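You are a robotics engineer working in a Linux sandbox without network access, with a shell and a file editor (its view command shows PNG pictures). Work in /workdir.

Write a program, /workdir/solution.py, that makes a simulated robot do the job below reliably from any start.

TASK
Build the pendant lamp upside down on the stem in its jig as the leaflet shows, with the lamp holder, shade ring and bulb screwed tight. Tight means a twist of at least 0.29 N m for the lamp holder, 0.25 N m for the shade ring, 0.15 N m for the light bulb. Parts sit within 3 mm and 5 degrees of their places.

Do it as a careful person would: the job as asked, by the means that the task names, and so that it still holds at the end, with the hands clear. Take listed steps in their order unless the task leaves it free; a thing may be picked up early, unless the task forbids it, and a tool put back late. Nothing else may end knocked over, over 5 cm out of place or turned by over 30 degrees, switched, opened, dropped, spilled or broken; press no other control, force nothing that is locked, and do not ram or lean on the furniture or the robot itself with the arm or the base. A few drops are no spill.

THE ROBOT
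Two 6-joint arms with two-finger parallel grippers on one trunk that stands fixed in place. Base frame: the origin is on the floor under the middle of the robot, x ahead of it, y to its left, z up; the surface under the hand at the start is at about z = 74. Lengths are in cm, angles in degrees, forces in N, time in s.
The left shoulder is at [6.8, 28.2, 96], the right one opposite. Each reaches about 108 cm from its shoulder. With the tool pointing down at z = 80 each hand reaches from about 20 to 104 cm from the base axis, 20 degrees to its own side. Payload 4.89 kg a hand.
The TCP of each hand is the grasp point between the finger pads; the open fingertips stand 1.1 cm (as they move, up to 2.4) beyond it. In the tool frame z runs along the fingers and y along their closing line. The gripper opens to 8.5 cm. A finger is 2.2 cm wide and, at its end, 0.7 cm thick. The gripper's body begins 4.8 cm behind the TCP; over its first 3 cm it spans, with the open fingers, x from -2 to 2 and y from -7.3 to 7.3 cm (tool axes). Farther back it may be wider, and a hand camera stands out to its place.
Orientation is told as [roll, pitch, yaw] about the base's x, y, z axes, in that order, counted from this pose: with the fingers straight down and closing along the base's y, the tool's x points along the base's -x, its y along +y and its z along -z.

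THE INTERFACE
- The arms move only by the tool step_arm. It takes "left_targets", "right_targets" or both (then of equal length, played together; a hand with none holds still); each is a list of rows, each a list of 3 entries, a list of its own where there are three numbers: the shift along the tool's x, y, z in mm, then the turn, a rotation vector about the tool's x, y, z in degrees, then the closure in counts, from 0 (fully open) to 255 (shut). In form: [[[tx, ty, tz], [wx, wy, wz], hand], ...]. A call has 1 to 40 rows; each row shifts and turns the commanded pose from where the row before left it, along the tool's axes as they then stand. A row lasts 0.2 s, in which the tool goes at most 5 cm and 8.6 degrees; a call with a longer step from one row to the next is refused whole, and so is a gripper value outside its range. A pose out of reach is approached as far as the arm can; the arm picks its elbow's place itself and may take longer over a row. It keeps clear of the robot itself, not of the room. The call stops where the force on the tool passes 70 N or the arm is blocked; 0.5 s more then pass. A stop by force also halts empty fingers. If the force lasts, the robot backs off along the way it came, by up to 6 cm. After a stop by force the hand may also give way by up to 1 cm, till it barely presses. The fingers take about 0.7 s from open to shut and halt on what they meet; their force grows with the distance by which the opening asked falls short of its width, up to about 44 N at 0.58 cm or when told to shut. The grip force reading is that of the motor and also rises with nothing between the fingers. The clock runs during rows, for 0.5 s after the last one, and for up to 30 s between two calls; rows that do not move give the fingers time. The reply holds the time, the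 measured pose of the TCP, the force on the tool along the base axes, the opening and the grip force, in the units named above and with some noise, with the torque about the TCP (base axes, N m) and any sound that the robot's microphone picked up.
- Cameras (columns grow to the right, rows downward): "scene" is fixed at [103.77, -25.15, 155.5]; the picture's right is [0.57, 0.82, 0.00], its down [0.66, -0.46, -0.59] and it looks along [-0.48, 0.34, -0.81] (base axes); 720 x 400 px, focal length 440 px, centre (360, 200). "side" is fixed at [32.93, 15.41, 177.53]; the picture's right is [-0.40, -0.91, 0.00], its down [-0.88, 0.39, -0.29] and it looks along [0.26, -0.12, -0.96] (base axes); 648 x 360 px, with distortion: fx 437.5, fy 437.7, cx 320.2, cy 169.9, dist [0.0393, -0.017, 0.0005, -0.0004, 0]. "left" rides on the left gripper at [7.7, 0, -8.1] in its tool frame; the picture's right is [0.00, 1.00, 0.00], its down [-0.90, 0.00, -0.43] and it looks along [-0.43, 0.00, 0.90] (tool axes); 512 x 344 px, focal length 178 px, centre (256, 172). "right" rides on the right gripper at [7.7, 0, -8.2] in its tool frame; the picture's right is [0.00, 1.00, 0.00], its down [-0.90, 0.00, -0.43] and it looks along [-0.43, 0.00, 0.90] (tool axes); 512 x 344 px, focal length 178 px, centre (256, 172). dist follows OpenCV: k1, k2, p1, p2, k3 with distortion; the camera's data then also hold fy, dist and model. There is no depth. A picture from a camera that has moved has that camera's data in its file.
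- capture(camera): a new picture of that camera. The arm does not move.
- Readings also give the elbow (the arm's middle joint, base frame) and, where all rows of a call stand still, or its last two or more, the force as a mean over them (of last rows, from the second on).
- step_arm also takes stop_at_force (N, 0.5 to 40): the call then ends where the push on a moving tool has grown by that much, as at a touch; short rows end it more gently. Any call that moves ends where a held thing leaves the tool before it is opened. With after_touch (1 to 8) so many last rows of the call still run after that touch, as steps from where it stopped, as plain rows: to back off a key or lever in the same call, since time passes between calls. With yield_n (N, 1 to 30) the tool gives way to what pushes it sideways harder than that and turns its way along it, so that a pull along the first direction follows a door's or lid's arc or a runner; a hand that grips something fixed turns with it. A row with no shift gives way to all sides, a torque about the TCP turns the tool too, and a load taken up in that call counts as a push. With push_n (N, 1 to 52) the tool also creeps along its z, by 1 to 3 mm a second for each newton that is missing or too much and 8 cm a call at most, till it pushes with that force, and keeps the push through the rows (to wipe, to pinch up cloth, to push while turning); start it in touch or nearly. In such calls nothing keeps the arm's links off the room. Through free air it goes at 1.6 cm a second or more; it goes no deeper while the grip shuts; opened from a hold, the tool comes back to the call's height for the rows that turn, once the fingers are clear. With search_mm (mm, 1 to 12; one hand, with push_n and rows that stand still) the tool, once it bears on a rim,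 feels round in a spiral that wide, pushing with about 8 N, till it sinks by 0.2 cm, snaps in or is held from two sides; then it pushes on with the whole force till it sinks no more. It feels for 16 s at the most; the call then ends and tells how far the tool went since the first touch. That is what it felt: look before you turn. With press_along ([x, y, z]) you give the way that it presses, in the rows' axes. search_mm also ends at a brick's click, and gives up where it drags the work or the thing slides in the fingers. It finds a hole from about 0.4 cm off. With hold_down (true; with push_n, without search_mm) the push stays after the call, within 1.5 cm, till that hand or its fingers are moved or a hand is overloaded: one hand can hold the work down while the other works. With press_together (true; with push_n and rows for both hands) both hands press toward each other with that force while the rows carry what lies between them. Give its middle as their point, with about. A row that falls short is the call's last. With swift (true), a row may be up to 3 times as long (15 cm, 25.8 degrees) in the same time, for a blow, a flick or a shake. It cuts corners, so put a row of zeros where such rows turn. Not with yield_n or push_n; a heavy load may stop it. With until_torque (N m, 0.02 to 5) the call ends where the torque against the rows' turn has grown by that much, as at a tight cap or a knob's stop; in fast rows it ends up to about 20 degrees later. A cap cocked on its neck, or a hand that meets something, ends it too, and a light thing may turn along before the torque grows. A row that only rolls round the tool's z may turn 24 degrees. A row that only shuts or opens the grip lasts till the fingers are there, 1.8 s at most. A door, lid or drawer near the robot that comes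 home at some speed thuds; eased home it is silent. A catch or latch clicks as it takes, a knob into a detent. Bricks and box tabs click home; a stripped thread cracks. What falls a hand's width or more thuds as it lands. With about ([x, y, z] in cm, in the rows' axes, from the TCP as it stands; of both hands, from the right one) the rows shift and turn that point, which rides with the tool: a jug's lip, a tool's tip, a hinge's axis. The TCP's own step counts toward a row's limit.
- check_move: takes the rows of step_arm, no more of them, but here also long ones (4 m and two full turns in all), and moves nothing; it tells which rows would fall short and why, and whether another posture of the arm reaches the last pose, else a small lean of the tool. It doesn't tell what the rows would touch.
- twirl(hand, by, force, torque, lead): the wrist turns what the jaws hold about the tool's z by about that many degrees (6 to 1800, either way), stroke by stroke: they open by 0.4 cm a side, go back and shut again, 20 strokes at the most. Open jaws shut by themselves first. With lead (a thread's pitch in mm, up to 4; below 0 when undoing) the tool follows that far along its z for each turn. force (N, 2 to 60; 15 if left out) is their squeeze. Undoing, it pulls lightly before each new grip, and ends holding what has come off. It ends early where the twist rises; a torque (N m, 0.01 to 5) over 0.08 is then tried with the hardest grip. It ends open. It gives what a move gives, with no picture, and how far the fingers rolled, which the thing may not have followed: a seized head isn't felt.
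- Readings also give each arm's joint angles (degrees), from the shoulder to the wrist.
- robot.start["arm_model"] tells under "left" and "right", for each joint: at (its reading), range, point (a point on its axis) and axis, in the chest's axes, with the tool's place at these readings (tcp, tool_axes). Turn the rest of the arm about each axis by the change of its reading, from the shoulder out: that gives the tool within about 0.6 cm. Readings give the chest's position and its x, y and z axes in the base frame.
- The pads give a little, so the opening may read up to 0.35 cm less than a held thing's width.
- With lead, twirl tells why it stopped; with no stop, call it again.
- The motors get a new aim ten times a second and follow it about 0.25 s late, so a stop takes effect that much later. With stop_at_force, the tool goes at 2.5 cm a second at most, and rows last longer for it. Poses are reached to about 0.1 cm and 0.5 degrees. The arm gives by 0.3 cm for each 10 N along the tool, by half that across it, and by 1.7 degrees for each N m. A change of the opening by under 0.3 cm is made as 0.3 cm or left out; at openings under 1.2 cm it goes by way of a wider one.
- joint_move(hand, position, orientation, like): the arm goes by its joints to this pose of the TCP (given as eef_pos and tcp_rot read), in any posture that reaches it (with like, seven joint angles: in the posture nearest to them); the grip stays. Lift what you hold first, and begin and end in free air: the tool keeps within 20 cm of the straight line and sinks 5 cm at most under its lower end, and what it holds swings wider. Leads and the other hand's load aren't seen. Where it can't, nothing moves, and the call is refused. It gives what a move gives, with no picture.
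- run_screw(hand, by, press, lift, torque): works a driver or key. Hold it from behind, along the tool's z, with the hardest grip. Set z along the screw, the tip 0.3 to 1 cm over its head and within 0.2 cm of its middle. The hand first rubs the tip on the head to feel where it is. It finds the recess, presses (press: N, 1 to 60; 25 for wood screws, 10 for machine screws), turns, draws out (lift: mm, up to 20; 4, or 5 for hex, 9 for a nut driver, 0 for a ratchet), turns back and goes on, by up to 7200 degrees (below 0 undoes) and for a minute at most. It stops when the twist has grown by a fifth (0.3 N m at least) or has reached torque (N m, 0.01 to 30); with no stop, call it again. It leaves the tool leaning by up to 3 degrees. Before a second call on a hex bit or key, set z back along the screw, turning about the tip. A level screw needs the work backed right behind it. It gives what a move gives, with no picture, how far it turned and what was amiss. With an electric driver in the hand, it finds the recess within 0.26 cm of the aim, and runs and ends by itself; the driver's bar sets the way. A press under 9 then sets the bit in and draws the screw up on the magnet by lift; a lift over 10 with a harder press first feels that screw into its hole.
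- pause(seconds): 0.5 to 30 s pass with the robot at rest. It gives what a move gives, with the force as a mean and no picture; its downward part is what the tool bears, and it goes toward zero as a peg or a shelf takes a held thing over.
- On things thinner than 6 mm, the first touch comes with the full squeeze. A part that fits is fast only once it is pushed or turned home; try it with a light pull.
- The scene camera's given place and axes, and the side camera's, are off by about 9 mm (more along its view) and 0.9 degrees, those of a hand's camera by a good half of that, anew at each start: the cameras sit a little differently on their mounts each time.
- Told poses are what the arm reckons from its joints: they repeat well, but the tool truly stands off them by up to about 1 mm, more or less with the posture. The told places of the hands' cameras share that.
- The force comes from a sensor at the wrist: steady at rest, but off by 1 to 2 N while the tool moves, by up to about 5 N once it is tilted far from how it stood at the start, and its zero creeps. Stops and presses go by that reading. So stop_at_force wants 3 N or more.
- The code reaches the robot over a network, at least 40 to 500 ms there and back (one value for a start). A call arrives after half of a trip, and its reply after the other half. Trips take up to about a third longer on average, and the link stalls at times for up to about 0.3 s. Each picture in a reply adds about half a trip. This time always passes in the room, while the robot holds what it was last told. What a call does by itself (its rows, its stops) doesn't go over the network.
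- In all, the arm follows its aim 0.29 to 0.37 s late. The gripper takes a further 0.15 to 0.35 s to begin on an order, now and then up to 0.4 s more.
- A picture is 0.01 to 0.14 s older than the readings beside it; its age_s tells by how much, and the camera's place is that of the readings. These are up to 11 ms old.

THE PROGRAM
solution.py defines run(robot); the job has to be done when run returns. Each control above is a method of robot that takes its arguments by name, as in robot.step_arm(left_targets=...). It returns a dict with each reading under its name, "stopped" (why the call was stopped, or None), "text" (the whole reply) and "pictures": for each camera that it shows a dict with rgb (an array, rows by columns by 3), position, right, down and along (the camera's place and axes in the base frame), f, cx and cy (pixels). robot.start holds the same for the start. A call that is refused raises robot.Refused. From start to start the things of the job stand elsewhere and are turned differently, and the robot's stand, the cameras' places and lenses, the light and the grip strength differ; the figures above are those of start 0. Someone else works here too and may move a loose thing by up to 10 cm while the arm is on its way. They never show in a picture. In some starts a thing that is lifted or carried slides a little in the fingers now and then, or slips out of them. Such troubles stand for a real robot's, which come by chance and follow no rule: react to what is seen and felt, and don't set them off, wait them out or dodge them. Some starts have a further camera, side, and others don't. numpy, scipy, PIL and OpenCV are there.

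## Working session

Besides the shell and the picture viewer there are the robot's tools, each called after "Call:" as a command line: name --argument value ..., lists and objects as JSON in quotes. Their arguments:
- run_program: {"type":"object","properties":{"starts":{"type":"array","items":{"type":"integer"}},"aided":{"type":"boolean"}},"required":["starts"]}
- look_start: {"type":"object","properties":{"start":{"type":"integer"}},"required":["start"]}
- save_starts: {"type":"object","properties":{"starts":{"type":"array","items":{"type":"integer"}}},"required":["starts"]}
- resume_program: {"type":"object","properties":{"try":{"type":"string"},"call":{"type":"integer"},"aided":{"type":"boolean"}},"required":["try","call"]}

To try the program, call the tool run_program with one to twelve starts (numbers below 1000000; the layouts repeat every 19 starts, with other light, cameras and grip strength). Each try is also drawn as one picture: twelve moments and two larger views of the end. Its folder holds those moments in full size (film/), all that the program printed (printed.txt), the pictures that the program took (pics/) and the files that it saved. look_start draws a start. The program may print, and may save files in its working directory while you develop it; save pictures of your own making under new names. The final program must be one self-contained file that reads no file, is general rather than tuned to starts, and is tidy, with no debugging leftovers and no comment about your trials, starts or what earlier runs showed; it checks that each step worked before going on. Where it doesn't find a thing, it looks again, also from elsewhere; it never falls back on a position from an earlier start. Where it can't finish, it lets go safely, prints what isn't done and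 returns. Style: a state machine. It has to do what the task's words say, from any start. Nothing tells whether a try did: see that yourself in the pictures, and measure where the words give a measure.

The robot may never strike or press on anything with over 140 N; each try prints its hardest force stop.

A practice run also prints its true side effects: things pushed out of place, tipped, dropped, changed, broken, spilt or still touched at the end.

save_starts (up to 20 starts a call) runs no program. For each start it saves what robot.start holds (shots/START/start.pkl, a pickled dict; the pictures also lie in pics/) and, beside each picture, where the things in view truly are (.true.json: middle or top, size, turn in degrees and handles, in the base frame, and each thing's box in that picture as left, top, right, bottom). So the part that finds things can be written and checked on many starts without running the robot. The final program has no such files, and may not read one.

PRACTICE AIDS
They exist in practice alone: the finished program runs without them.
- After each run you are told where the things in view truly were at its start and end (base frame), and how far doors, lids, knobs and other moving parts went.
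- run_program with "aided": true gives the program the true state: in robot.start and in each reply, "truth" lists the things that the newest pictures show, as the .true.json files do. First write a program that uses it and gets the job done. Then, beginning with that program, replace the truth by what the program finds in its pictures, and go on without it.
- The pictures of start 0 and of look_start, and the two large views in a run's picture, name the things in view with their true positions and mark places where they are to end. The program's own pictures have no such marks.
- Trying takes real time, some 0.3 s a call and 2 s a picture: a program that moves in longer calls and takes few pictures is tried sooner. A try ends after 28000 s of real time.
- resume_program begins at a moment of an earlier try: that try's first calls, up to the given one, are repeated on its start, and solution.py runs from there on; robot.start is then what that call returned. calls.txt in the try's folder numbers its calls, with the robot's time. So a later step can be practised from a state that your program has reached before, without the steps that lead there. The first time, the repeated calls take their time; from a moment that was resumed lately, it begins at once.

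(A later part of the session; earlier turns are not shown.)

View /workdir/v/a.png

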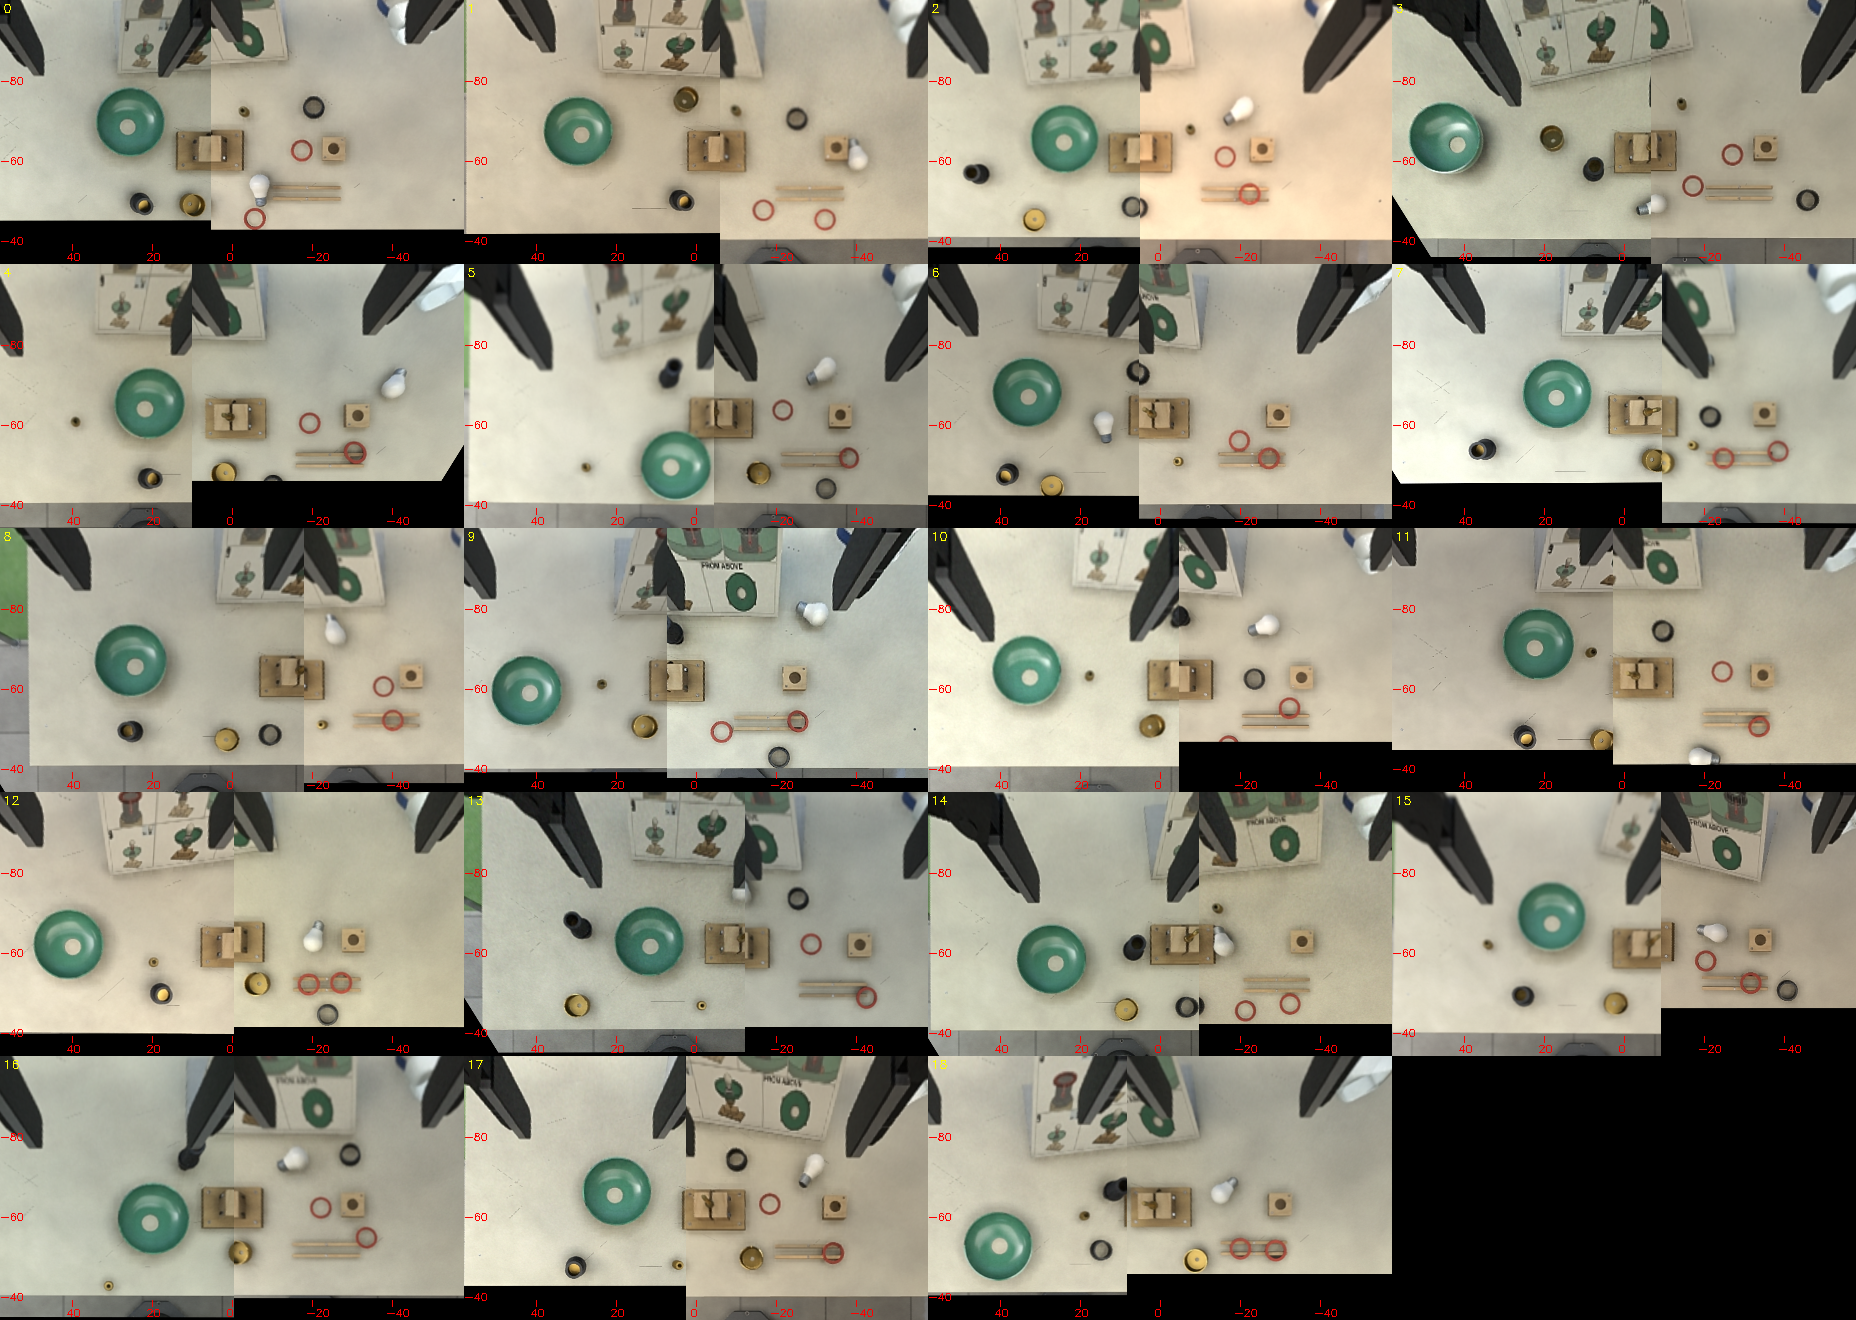

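```bash
cd /workdir && ls . dev runs shots && cat dev/lib1.py
```

```text
.:
dev
mont.py
pics
runs
shots
solution.py
start0
v

dev:
ba.py
cal0.pkl
fit0.py
fit1.py
fit2.py
fit3.py
fit4.py
geo.py
lib0.py
lib1.py
ortho0.py
par0.pkl
par1.pkl
par3.pkl
showlog.py

runs:
002_start0
003_start0
004_start0
005_start0
006_start0
007_start0
008_start0
009_start0
010_start0
011_start0
012_start0
013_start0

shots:
0
1
10
11
12
13
14
15
16
17
18
2
3
4
5
6
7
8
9
import math, time, pickle
import numpy as np
from scipy.spatial.transform import Rotation as Rot
R0 = np.diag([-1.0, 1.0, -1.0])
def rpy_to_R(rpy):
    return Rot.from_euler('xyz', rpy, degrees=True).as_matrix() @ R0
def R_to_rpy(R):
    return Rot.from_matrix(R @ R0).as_euler('xyz', degrees=True)
def rotv(v): return Rot.from_rotvec(v, degrees=True).as_matrix()
def down(yaw=0): return rpy_to_R([0,0,yaw])
def tip(g): return 1.06 + math.sqrt(5.715**2 - (g/2-.5)**2) - 4.308
def counts(g): return int(np.clip(round(255*(1-g/8.51)),0,255))
LOG=[]
class Arm:
    def __init__(s, robot, h):
        s.r = robot; s.h = h; s.st = robot.start; s.p, s.R = s.pose(); s.g = counts(s.gap) if s.st[h+'_finger_force']<5 else 255
    def pose(s): return np.array(s.st[s.h + '_eef_pos'], float), rpy_to_R(s.st[s.h + '_tcp_rot'])
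    gap = property(lambda s: s.st[s.h+'_finger_gap'])
    def sync(s): s.p, s.R = s.pose()
    def sync_axial(s):
        p,R=s.pose(); z=s.R[:,2]; s.p=s.p+z*(z@(p-s.p)); s.R=s.R@rotv([0,0,np.degrees(np.arctan2(s.R[:,1]@R[:,0],s.R[:,0]@R[:,0]))])
    def step(s, rows, **kw):
        s.st = s.r.step_arm(**{s.h + '_targets': rows}, **kw); return s.st['stopped']
    def move(s, p, R=None, step=4.0, turn=8.0, hold=0, **kw):
        p = np.array(p, float); R = s.R if R is None else R
        rv = Rot.from_matrix(s.R.T @ R).as_rotvec(degrees=True)
        n = max(1, math.ceil(max(np.linalg.norm(p - s.p) / step, np.linalg.norm(rv) / turn)))
        rows = []; Q = s.R
        for i in range(n):
            rows.append([(Q.T @ (p - s.p) / n * 10).tolist(), (rv / n).tolist(), s.g]); Q = Q @ rotv(rv/n)
        rows += [[[0,0,0],[0,0,0],s.g]] * hold
        for i in range(0, len(rows), 40):
            if s.step(rows[i:i+40], **kw):
                print('   STOP', s.st['stopped'][:150])
                if 'as much as was asked' in s.st['stopped']:
                    d=(p-s.p)/np.linalg.norm(p-s.p); s.p=s.p+d*(d@(s.pose()[0]-s.p))
                else: s.sync()
                return s.st['stopped']
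        s.p, s.R = p, R
    def up(s, z, **kw): return s.move([s.p[0], s.p[1], z], **kw)
    def grip(s, gap):
        s.g = counts(gap); s.step([[[0,0,0],[0,0,0],s.g]])
    def cap(s, tag='', c=None):
        pic = s.r.capture(camera=c or s.h)['pictures'][c or s.h]
        LOG.append(dict(tag=tag, hand=c or s.h, pic=pic, pose=s.pose(), gap=s.gap)); pickle.dump(LOG, open('log.pkl','wb')); return pic
    def show(s, tag='', extra=False):
        h=s.h; st=s.st
        print(tag, 't=%.1f' % st['time_s'], h[0], st[h+'_eef_pos'], st[h+'_tcp_rot'], 'F', st[h+'_ft_force'], 'T', st[h+'_ft_torque'], 'gap', st[h+'_finger_gap'], st[h+'_finger_force'])
        for l in st['text'].split('\n'):
            if not l.startswith(('left_','right_','chest','time_s','left joints','right joints')): print('      |', l[:260])
    def twirl(s, **kw):
        s.st = s.r.twirl(hand=s.h, **kw); s.sync_axial(); s.g = counts(s.gap); s.show('twirl %s' % kw)
    def push(s, n, rows=5, **kw):
        s.step([[[0,0,0],[0,0,0],s.g]]*rows, push_n=n, **kw); s.show('push %s %s' % (n, kw))
        if 'search_mm' in kw: s.p=s.pose()[0]
        else: s.sync_axial()
    def pick(s, xy, width, ztip, yaw=0, safe=92, R=None):
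        s.grip(min(8.5,width+2)); s.up(max(safe,s.p[2])); s.move([*xy, safe], down(yaw) if R is None else R)
        z = 74+ztip+tip(width)
        s.up(z+3); s.cap('pre'); s.up(z, step=1); s.grip(0); s.show('gripped'); s.up(z+3, step=1); s.cap('held'); s.up(safe)
CAM = np.array([7.7, 0, -8.15])
def cam_pose(target, rpy, dist):
    R = rpy_to_R(rpy); along = R @ np.array([-0.43, 0, 0.903])
    return np.array(target) - along * dist - R @ CAM, R
```

```bash
cd /workdir && cat dev/geo.py && cat dev/fit4.py && cat mont.py dev/showlog.py
```

```text
"""offline multi-view edge fitting with free dimensions"""
import pickle,cv2,numpy as np,sys
from scipy.spatial.transform import Rotation as Rot
from scipy.optimize import least_squares
from scipy.ndimage import map_coordinates
def camR(p):
    R=np.column_stack([p['right'],p['down'],p['along']]); u,_,v=np.linalg.svd(R); return u@v
def rotv(v): return Rot.from_rotvec(v,degrees=True).as_matrix()
MOUNT_R=Rot.from_euler('zyx',[90,-25.5,0],degrees=True).as_matrix(); MOUNT_P=np.array([7.66,0,-8.1])
def gripmask(pics):
    G=np.stack([cv2.cvtColor(p['rgb'],cv2.COLOR_RGB2GRAY) for p in pics])
    m=(np.percentile(G,75,axis=0)<110).astype(np.uint8); m[:195]=0
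    return cv2.dilate(m,np.ones((11,11),np.uint8))
def proj(R,p,P,f=177.7):
    c=(P-p)@R; return c[:,:2]/c[:,2:]*f+[255.5,171.5]
class Lathe:
    def __init__(s,fn,step=0.02): s.fn=fn   # fn(par)->(origin,axisR,profile,crease idx)
    def inside(s,par):
        o,A,pr,cr=s.fn(par); pr=np.array(pr); z0=pr[:,1].min()
        m=np.zeros((int((pr[:,1].max()-z0)/0.01)+3,int(pr[:,0].max()/0.01)+3),np.uint8)
        cv2.fillPoly(m,[np.round((pr-[0,z0])/0.01+[0,1]).astype(np.int32)],1); m=cv2.erode(m,np.ones((3,3),np.uint8))
        def f(P):
            q=(P-o)@A; r=np.hypot(q[...,0],q[...,1])/0.01; z=(q[...,2]-z0)/0.01+1
            ok=(r<m.shape[1]-1)&(z>=0)&(z<m.shape[0]-1); out=np.zeros(r.shape,bool)
            out[ok]=m[np.round(z[ok]).astype(int),np.round(r[ok]).astype(int)]>0; return out
        return f
    def samples(s,par,cam):
        o,A,pr,cr=s.fn(par); pr=np.array(pr); c=(cam-o)@A; rc=np.hypot(c[0],c[1]); ph=np.arctan2(c[1],c[0]); S=[];T=[]
        for i in cr:
            n=int(max(16,pr[i,0]*20)); a=np.arange(n)*2*np.pi/n
            S+= [(i,0,x) for x in a]; T+=[(-np.sin(x),np.cos(x),0) for x in a]
        for i in range(len(pr)-1):
            d=pr[i+1]-pr[i]; L=np.hypot(*d)
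            if L<1e-6 or abs(d[1])<1e-6: continue
            n=np.array([d[1],-d[0]])/L
            if n[0]<=0: continue
            k=(n[0]*pr[i,0]+n[1]*(pr[i,1]-c[2]))/(n[0]*rc+1e-9)
            if abs(k)>=1: continue
            m=int(max(1,L*5))
            for sg in (1,-1):
                a=ph+sg*np.arccos(k)
                for t in (np.arange(m)+.5)/m:
                    S.append((i,t,a)); T.append((d[0]/L*np.cos(a),d[0]/L*np.sin(a),d[1]/L))
        return np.array(S),np.array(T)@A.T
    def points(s,par,S):
        o,A,pr,cr=s.fn(par); pr=np.array(pr); pr=np.r_[pr,pr[-1:]]; i=S[:,0].astype(int); q=pr[i]*(1-S[:,1:2])+pr[i+1]*S[:,1:2]
        return o+np.c_[q[:,0]*np.cos(S[:,2]),q[:,0]*np.sin(S[:,2]),q[:,1]]@A.T
class Box:
    def __init__(s,fn,edges='all'): s.fn=fn; s.e=edges # fn->(origin,A,lo,hi)
    def inside(s,par):
        o,A,lo,hi=s.fn(par)
        return lambda P:(((P-o)@A>np.array(lo)+.01)&((P-o)@A<np.array(hi)-.01)).all(-1)
    def samples(s,par,cam):
        o,A,lo,hi=s.fn(par); S=[];T=[]
        for ax in range(3):
            n=int(max(1,(hi[ax]-lo[ax])*2.5))
            for a in (0,1):
                for b in (0,1):
                    if ax!=2 and b==0 and s.e=='top': continue
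                    for t in (np.arange(n)+.5)/n*.9+.05:
                        q=[a,b]; q.insert(ax,t); S.append(q); T.append(A[:,ax])
        return np.array(S),np.array(T)
    def points(s,par,S):
        o,A,lo,hi=s.fn(par); return o+(np.array(lo)*(1-S)+np.array(hi)*S)@A.T
def find_edges(img,uv,n,rng):
    ts=np.arange(-rng-1.5,rng+1.51,0.25); t=np.c_[-n[:,1],n[:,0]]
    pr=0
    for o in (-1,0,1):
        q=uv[:,None]+ts[None,:,None]*n[:,None]+o*t[:,None]
        pr=pr+np.stack([map_coordinates(img[...,c],[q[...,1],q[...,0]],order=3,prefilter=False,mode='nearest') for c in range(3)],-1)/3
    g=np.linalg.norm(pr[:,4:]-pr[:,:-4],axis=2); ts=ts[2:-2]
    pk=np.zeros_like(g); pk[:,1:-1]=g[:,1:-1]*((g[:,1:-1]>=g[:,2:])&(g[:,1:-1]>g[:,:-2]))
    k=(pk*np.exp(-.5*(ts/(0.7*rng))**2)).argmax(1).clip(1,len(ts)-2); i=np.arange(len(k))
    a,b,c=g[i,k-1],g[i,k],g[i,k+1]; d=ts[k]+0.25*np.clip(.5*(a-c)/np.minimum(a-2*b+c,-1e-6),-1,1)
    return d,pk[i,k]
class Scene:
    def __init__(s,log,par,models,usetool=False):
        s.L=log; s.par=dict(par); s.models=models; s.usetool=usetool
        s.mask={h:gripmask([l['pic'] for l in log if l['hand']==h]) for h in set(l['hand'] for l in log)}
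        for l in log:
            l['img']=l['pic']['rgb'].astype(np.float32); l['R0']=camR(l['pic']); l['p0']=np.array(l['pic']['position'])
            if usetool: l['p0']=l['pose'][0]+l['R0']@MOUNT_R.T@MOUNT_P
    def cam(s,par,i):
        l=s.L[i]; c=par[l['hand']]; R=l['R0']@rotv(c[3:6]); p=l['p0']+l['R0']@c[:3]
        if l['hand']=='right' and 'roff' in par: p=p+par['roff']
        if 'v%d'%i in par: p=p+par['v%d'%i]
        return R,p
    def measure(s,names,views,rng,maxd=30):
        obs=[]; ins={k:m.inside(s.par) for k,m in s.models.items()}
        for i in views:
            R,p=s.cam(s.par,i)
            for nm in names:
                m=s.models[nm]; S,T=m.samples(s.par,p); P=m.points(s.par,S)
                if np.linalg.norm(P.mean(0)-p)>maxd or ((P-p)@R)[:,2].min()<3: continue
                uv=proj(R,p,P); ok=(uv>8).all(1)&(uv<[503,335]).all(1)
                ok[ok]&=s.mask[s.L[i]['hand']][uv[ok,1].astype(int),uv[ok,0].astype(int)]==0
                if ok.sum()<5: continue
                S,T,P,uv=S[ok],T[ok],P[ok],uv[ok]
                d=p-P; d/=np.linalg.norm(d,axis=1,keepdims=True)
                Q=P[:,None]+d[:,None]*np.r_[np.arange(.06,3,.06),np.arange(3,18,.2)][None,:,None]
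                ok=np.ones(len(P),bool)
                for f in ins.values(): ok&=~f(Q).any(1)
                if ok.sum()<5: continue
                S,T,P,uv=S[ok],T[ok],P[ok],uv[ok]
                t=proj(R,p,P+T*.01)-uv; t/=np.linalg.norm(t,axis=1,keepdims=True); n=np.c_[t[:,1],-t[:,0]]
                d,g=find_edges(s.L[i]['img'],uv,n,rng)
                obs.append(dict(i=i,nm=nm,S=S,n=n,q=uv+n*d[:,None],w=np.clip((g-6)/25,0,1),uv=uv,d=d))
        return obs
    def fit(s,names,views,free,rngs=(6,4,3,2,1.5),prior={},maxd=30):
        keys=list(free); sz=[np.size(s.par[k]) for k in keys]
        def unpack(x):
            par=dict(s.par); j=0
            for k,n in zip(keys,sz): par[k]=x[j:j+n] if np.ndim(s.par[k]) else x[j]; j+=n
            return par
        for rng in rngs:
            obs=s.measure(names,views,rng,maxd); x0=np.concatenate([np.ravel(s.par[k]) for k in keys]).astype(float)
            def res(x):
                par=unpack(x); out=[]; cams={i:s.cam(par,i) for i in views}
                for o in obs: out.append(((proj(*cams[o['i']],s.models[o['nm']].points(par,o['S']))-o['q'])*o['n']).sum(1)*o['w'])
                return np.concatenate(out)
            x=x0.copy()
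            for it in range(4):
                r=res(x); J=np.stack([(res(x+1e-4*e)-r)/1e-4 for e in np.eye(len(x))],1)
                w=1/(1+(r/(0.25*rng))**2)
                pw=np.concatenate([np.full(n,prior.get(k[0] if k[0]=='v' else k,0.0)) for k,n in zip(keys,sz)])
                x=x-np.linalg.solve((J.T*w)@J+np.eye(len(x))*1.0+np.diag(pw),(J.T*w)@r+pw*x)
            s.par=unpack(x)
        r=res(x); print('median',np.median(abs(r[r!=0])).round(3),'n',len(r),{k:np.round(s.par[k],3).tolist() for k in keys}); s.obs=obs
    def draw(s,i,names,sc=4,crop=True):
        obs=s.measure(names,[i],1.5,60); im=cv2.resize(s.L[i]['pic']['rgb'][...,::-1],None,fx=sc,fy=sc,interpolation=cv2.INTER_CUBIC)
        U=[]
        for o in obs:
            for u in o['uv']: cv2.circle(im,tuple(np.round((u+.5)*sc-.5).astype(int)),1,(255,0,255),-1); U.append(u)
        if crop:
            U=np.array(U); lo=np.maximum(U.min(0)-10,0).astype(int)*sc; hi=(U.max(0)+10).astype(int)*sc; im=im[lo[1]:hi[1],lo[0]:hi[0]]
        return im
import sys; sys.path[:0]=['dev','.']
from fit3 import *
par=pickle.load(open('dev/par3.pkl','rb')); V=range(len(L))
par.update(stand=np.array([62.1,-24.9,0]),std=np.array([2.55,2.55,1.9,1.45]))
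s=Scene(L,par,models,usetool=True)
s.fit(['stand','hole'],V,['stand','std'],rngs=(4,3,2,1.5),maxd=28)
import sys,cv2,numpy as np
def mont(files,out,cols=2,scale=1.0,labels=None):
    ims=[cv2.imread(f) if isinstance(f,str) else f for f in files]
    ims=[cv2.resize(i,None,fx=scale,fy=scale,interpolation=cv2.INTER_CUBIC if scale>1 else cv2.INTER_AREA) for i in ims]
    h=max(i.shape[0] for i in ims);w=max(i.shape[1] for i in ims)
    rows=(len(ims)+cols-1)//cols
    M=np.zeros((h*rows,w*cols,3),np.uint8)
    for k,i in enumerate(ims):
        i=i.copy()
        lab=labels[k] if labels else (files[k][-28:] if isinstance(files[k],str) else str(k))
        cv2.putText(i,lab,(3,12),0,0.4,(0,255,255),1)
        M[k//cols*h:k//cols*h+i.shape[0],k%cols*w:k%cols*w+i.shape[1]]=i
    cv2.imwrite(out,M)
if __name__=='__main__':
    mont(sys.argv[4:],sys.argv[1],int(sys.argv[2]),float(sys.argv[3]))
import sys,glob; sys.path[:0]=['.']
import pickle,cv2
from mont import mont
d=sorted(glob.glob('runs/*'))[-1] if sys.argv[1]=='last' else glob.glob('runs/'+sys.argv[1]+'*')[0]
L=pickle.load(open(d+'/log.pkl','rb')); idx=[int(a) for a in sys.argv[4:]] or range(len(L))
mont([L[i]['pic']['rgb'][...,::-1].copy()[:344,:512] for i in idx],'v/a.png',int(sys.argv[2]),float(sys.argv[3]),[str(i)+L[i]['tag'] for i in idx]); print(d,[(i,l['tag']) for i,l in enumerate(L)])
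```

View /workdir/start0/pics/000_scene.png

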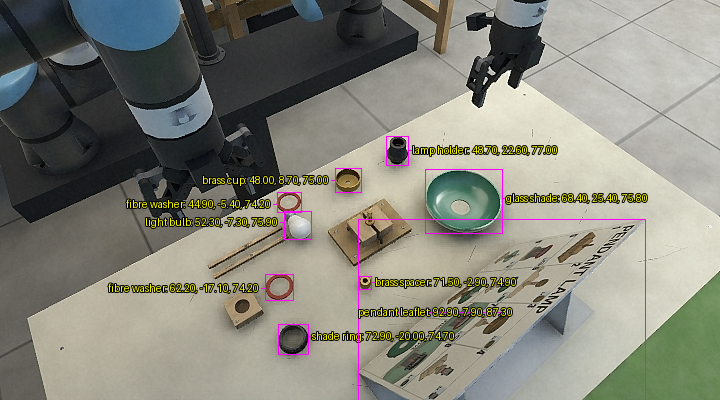

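```bash
cd /workdir && cat dev/fit3.py && ls shots/1 shots/1/pics && cat shots/1/pics/000_scene.true.json | head -60; python3 -c "
import pickle
s=pickle.load(open('shots/1/start.pkl','rb'))
print(s.keys()); print(s['arm_model']['left'])
for k,p in s['pictures'].items(): print(k,{a:b for a,b in p.items() if a!='rgb'})
"
```

```text
import sys; sys.path[:0]=['dev','.']
from fit0 import *
par=pickle.load(open('dev/par1.pkl','rb'))
par.update(stem=par['jig'][:2].copy(),sd=np.array([.95,3.8,4.4,.45,7.5]),holder=np.array([48.7,22.6]),hd=np.array([1.5,1.,1.9,1.9,2.55,2.2,1.9,6.,1.3]),
 rd=np.array([2.7,.2,2.45,1.5,2.0]),spacer=np.array([71.5,-2.9]),pd=np.array([.8,1.15,.4,1.4,.8,1.8,.5]),cd=np.array([2.7,2.,2.5,.2,.5]),
 shd=np.array([2.05,.3,8.,3.5,7.7]),sho=np.array([4.,5.8,7.,7.7]),bulb=np.array([52.4,-7.3,75.9,-10.,0.]),bd=np.array([.6,1.3,1.3,1.35,1.55,1.85,2.25]),bz_=np.array([2.2,5.45]),
 stand=np.array([61.9,-25.9,0.]),std=np.array([2.8,2.8,2.2,1.45]),rails=np.array([51.5,-19.,0.]),rad=np.array([1.2,1.9,8.5,.8]))
def stem(p): a=p['sd']; return o(p,'stem'),I,[(0,a[1]),(a[0],a[1]),(a[0],a[2]),(a[3],a[2]),(a[3],a[4]),(0,a[4])],[1,2,4]
def holder(p): a=p['hd']; return o(p,'holder'),I,[(0,0),(a[0],0),(a[0],a[1]),(a[2],a[1]+.3),(a[2],a[3]),(a[4],a[3]),(a[4],a[5]),(a[6],a[5]),(a[6],a[7]),(a[8],a[7]),(a[8],3.5),(0,3.5)],[1,5,6,8,9]
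def ring(p): a=p['rd']; return o(p,'ring'),I,[(a[4],0),(a[0],0),(a[0],a[1]),(a[2],a[1]),(a[2],a[3]),(a[4],a[3])],[0,1,4,5]
def spacer(p): a=p['pd']; return o(p,'spacer'),I,[(a[6],0),(a[0],0),(a[1],a[2]),(a[1],a[3]),(a[4],a[5]),(a[6],a[5])],[1,2,3,4,5]
def cup(p): a=p['cd']; return o(p,'cup'),I,[(a[4],0),(a[0],0),(a[0],a[1]),(a[2],a[1]),(a[2],a[3]),(a[4],a[3])],[1,2,3,5]
def shade(p):
    a=p['shd'];b=p['sho']; return o(p,'shade'),I,[(a[0],0),(b[0],0.02),(b[1],.5),(b[2],1.3),(b[3],2.3),(a[2],a[3]),(a[4],a[3]),(7.4,2.4),(6.8,1.5),(5.7,.8),(4,a[1]),(a[0],a[1])],[0,5,6,11]
def bulb(p):
    b=p['bulb'];a=p['bd'];z=p['bz_']; A=Z(b[4])@rotv([0,90+b[3],0])
    pr=[(0,0),(a[0],0),(a[1],.5),(a[2],z[0]),(a[3],z[0]+.05),(a[4],3),(a[5],3.7)]+[(a[6]*np.cos(t),z[1]+a[6]*np.sin(t)) for t in np.radians([-20,-5,10,25,40,55,70,85])]+[(0,z[1]+a[6])]
    return b[:3]-A[:,2]*3.85,A,pr,[3]
models.update(stem=Lathe(stem),holder=Lathe(holder),ring=Lathe(ring),spacer=Lathe(spacer),cup=Lathe(cup),shade=Lathe(shade),bulb=Lathe(bulb),
 stand=Box(lambda p:(o(p,'stand'),Z(p['stand'][2]),[-p['std'][0],-p['std'][1],0],p['std'][:3])),
 hole=Lathe(lambda p:(o(p,'stand'),I,[(p['std'][3],p['std'][2]+.02),(p['std'][3]+.01,p['std'][2]+.021)],[0])),
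 r1=Box(lambda p:(o(p,'rails'),Z(p['rails'][2]),[p['rad'][0],-p['rad'][2],0],[p['rad'][1],p['rad'][2],p['rad'][3]])),
 r2=Box(lambda p:(o(p,'rails'),Z(p['rails'][2]),[-p['rad'][1],-p['rad'][2],0],[-p['rad'][0],p['rad'][2],p['rad'][3]])))
if __name__=='__main__':
  s=Scene(L,par,models,usetool=True); V=range(len(L))
  s.fit(['stem'],V,['stem','sd'],rngs=(3,2,1.5),maxd=30)
  s.fit(['holder'],V,['holder','hd'],rngs=(3,2,1.5),maxd=28)
  s.fit(['ring'],V,['ring','rd'],rngs=(3,2,1.5),maxd=26)
  s.fit(['spacer'],V,['spacer','pd'],rngs=(3,2,1.5),maxd=28)
  s.fit(['cup'],V,['cup','cd'],rngs=(2,1.5,1.5),maxd=24)
  s.fit(['shade'],V,['shade','shd','sho'],rngs=(4,3,2,1.5),maxd=30)
  s.fit(['bulb'],V,['bulb','bd','bz_'],rngs=(5,4,3,2,1.5),maxd=28)
  s.fit(['stand','hole'],V,['stand','std'],rngs=(9,6,4,3,2,1.5),maxd=28)
  s.fit(['r1','r2'],V,['rails','rad'],rngs=(9,6,4,3,2,1.5),maxd=28)
  pickle.dump(s.par,open('dev/par3.pkl','wb'))
  ims=[s.draw(i,n,k) for i,n,k in [(8,['stem'],5),(11,['holder'],4),(25,['spacer'],6),(13,['cup'],4),(17,['shade'],2),(16,['shade'],2),(30,['bulb'],3),(31,['bulb'],4),(32,['stand','hole'],3),(33,['r1','r2'],1),(27,['ring'],4),(12,['cup'],4)]]
  mont(ims,'v/a.png',4)
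shots/1:
pics
start.pkl

shots/1/pics:
000_left.json
000_left.png
000_left.true.json
000_right.json
000_right.png
000_right.true.json
000_scene.json
000_scene.png
000_scene.true.json
000_side.json
000_side.png
000_side.true.json
{"time_s": 0.0, "things": [{"name": "brass spacer", "centre": [71.9, -10.5, 74.9], "size": [2.4, 2.4, 1.8], "yaw": 73.0, "tilt": 0, "foot_top_z": [74.0, 75.8], "box": [264, 230, 274, 240]}, {"name": "brass cup", "centre": [74.8, 3.3, 75.0], "size": [5.8, 5.8, 2.0], "yaw": -166.0, "tilt": 0, "foot_top_z": [74.0, 76.0], "box": [283, 267, 308, 293]}, {"name": "fibre washer", "centre": [47.4, -16.8, 74.2], "size": [5.5, 5.5, 0.4], "yaw": -80.0, "tilt": 0, "foot_top_z": [74.0, 74.4], "box": [317, 159, 338, 176]}, {"name": "fibre washer", "centre": [45.0, -32.2, 74.2], "size": [5.5, 5.5, 0.4], "yaw": -90.0, "tilt": 0, "foot_top_z": [74.0, 74.4], "box": [288, 122, 307, 137]}, {"name": "glass shade", "centre": [66.3, 29.8, 75.8], "size": [16.4, 16.0, 3.6], "yaw": -8.0, "tilt": 0, "foot_top_z": [74.0, 77.6], "box": [365, 298, 441, 372]}, {"name": "lamp holder", "centre": [49.7, 5.1, 77.0], "size": [5.2, 5.2, 6.0], "yaw": -96.0, "tilt": 0, "foot_top_z": [74.0, 80.0], "box": [368, 208, 389, 230]}, {"name": "shade ring", "centre": [70.1, -25.3, 74.7], "size": [5.5, 5.5, 1.5], "yaw": 131.0, "tilt": 0, "foot_top_z": [74.0, 75.5], "box": [229, 185, 250, 205]}, {"name": "light bulb", "centre": [60.8, -39.8, 75.9], "size": [4.5, 4.5, 7.7], "yaw": 54.0, "tilt": 80, "foot_top_z": [72.7, 79.1], "box": [223, 127, 247, 152]}, {"name": "pendant leaflet", "centre": [90.9, 3.6, 87.3], "size": [42.0, 19.3, 26.5], "yaw": -93.0, "tilt": 0, "foot_top_z": [74.0, 100.5], "box": [133, 218, 334, 400]}]}dict_keys(['stopped', 'text', 'time_s', 'left_eef_pos', 'left_tcp_rot', 'left_ft_force',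 'left_ft_torque', 'left_finger_gap', 'left_finger_force', 'left_joint angles', 'left_elbow', 'right_eef_pos', 'right_tcp_rot', 'right_ft_force', 'right_ft_torque', 'right_finger_gap', 'right_finger_force', 'right_joint angles', 'right_elbow', 'chest position', 'chest axes', 'pictures', 'arm_model'])
{'at': [9.27, 15.62, 0.0, 80.07, 95.71, 89.95, 9.32], 'range': [[-170.0, 170.0], [-95.0, 112.0], [0.0, 0.0], [2.0, 164.0], [-66.0, 273.0], [-170.0, 170.0], [-175.0, 175.0]], 'point': [[6.0, 42.0, 0.0], [3.78, 28.38, 0.0], [3.78, 28.38, 0.0], [17.18, 39.46, 40.93], [55.68, 33.18, 37.04], [53.63, 20.65, 37.04], [63.5, 19.02, 27.05]], 'axis': [[0.0, 0.0, -1.0], [0.1611, 0.9869, 0.0], [0.0, 0.0, 0.0], [0.1611, 0.9869, 0.0], [-0.1611, -0.9869, 0.0], [0.9869, -0.1611, 0.0004], [-0.0002, 0.001, 1.0]], 'slides': [False, False, False, False, False, False, False], 'tcp': [63.51, 19.01, 12.84], 'tool_axes': [[-1.0, -0.0009, -0.0002], [-0.0009, 1.0, -0.001], [0.0002, -0.001, -1.0]]}
scene {'position': array([102.21,  52.79, 192.92]), 'right': array([-0.7269,  0.6867,  0.    ]), 'down': array([ 0.5718,  0.6052, -0.5538]), 'along': array([-0.3803, -0.4026, -0.8326]), 'f': 549.5, 'cx': 360.0, 'cy': 200.0, 'age_s': 0.092}
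right {'position': array([ 47.01, -30.82, 118.44]), 'right': array([-9.e-04,  1.e+00,  9.e-04]), 'down': array([9.026e-01, 5.000e-04, 4.304e-01]), 'along': array([ 0.4304,  0.0012, -0.9026]), 'f': 177.7, 'cx': 256.0, 'cy': 172.0, 'age_s': 0.089}
left {'position': array([ 55.84,  19.03, 116.96]), 'right': array([-2.4e-03,  1.0e+00, -3.0e-04]), 'down': array([0.9025, 0.0023, 0.4307]), 'along': array([ 4.307e-01,  8.000e-04, -9.025e-01]), 'f': 177.7, 'cx': 256.0, 'cy': 172.0, 'age_s': 0.101}
side {'position': array([ 11.27,   3.89, 210.67]), 'right': array([-0.1081, -0.9941,  0.    ]), 'down': array([-0.9388,  0.1021, -0.3289]), 'along': array([ 0.3269, -0.0356, -0.9444]), 'f': 504.6, 'cx': 320.2, 'cy': 169.9, 'fy': 504.8, 'dist': array([ 0.0393, -0.017 ,  0.0005, -0.0004,  0.    ]), 'model': 'radial', 'age_s': 0.11}
```

```bash
cd /workdir && cat dev/ortho0.py; python3 mont.py v/a.png 4 0.95 shots/{1,2,3,4,5,6,7,8}/pics/000_{left,right}.png
```

```text
import sys; sys.path[:0]=['dev','.']
from geo import *
from mont import mont
def ortho(p,z=75,sc=4):
    X,Y=np.meshgrid(np.arange(100,34,-1/sc),np.arange(58,-58,-1/sc),indexing='ij')
    P=np.c_[X.ravel(),Y.ravel(),np.full(X.size,z)]; c=(P-p['position'])@camR(p)
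    uv=(c[:,:2]/c[:,2:]*p['f']+[p['cx']-.5,p['cy']-.5]).reshape(*X.shape,2).astype(np.float32)
    return cv2.remap(p['rgb'][...,::-1],uv[...,0],uv[...,1],cv2.INTER_LINEAR),Y
ims=[]
for i in range(19):
    s=pickle.load(open(f'shots/{i}/start.pkl','rb'))
    a,Y=ortho(s['pictures']['left']); b,_=ortho(s['pictures']['right'])
    m=(s['left_eef_pos'][1]+s['right_eef_pos'][1])/2
    im=np.where((Y>m)[...,None],a,b).copy()
    for y in range(-40,41,20): cv2.putText(im,str(y),((58-y)*4-6,260),0,.35,(0,0,255)); cv2.line(im,((58-y)*4,244),((58-y)*4,250),(0,0,255))
    for x in (40,60,80): cv2.putText(im,'-%d'%x,(0,(100-x)*4+4),0,.35,(0,0,255))
    ims.append(im)
mont(ims,'v/a.png',4,1.0,[str(i) for i in range(19)])
```

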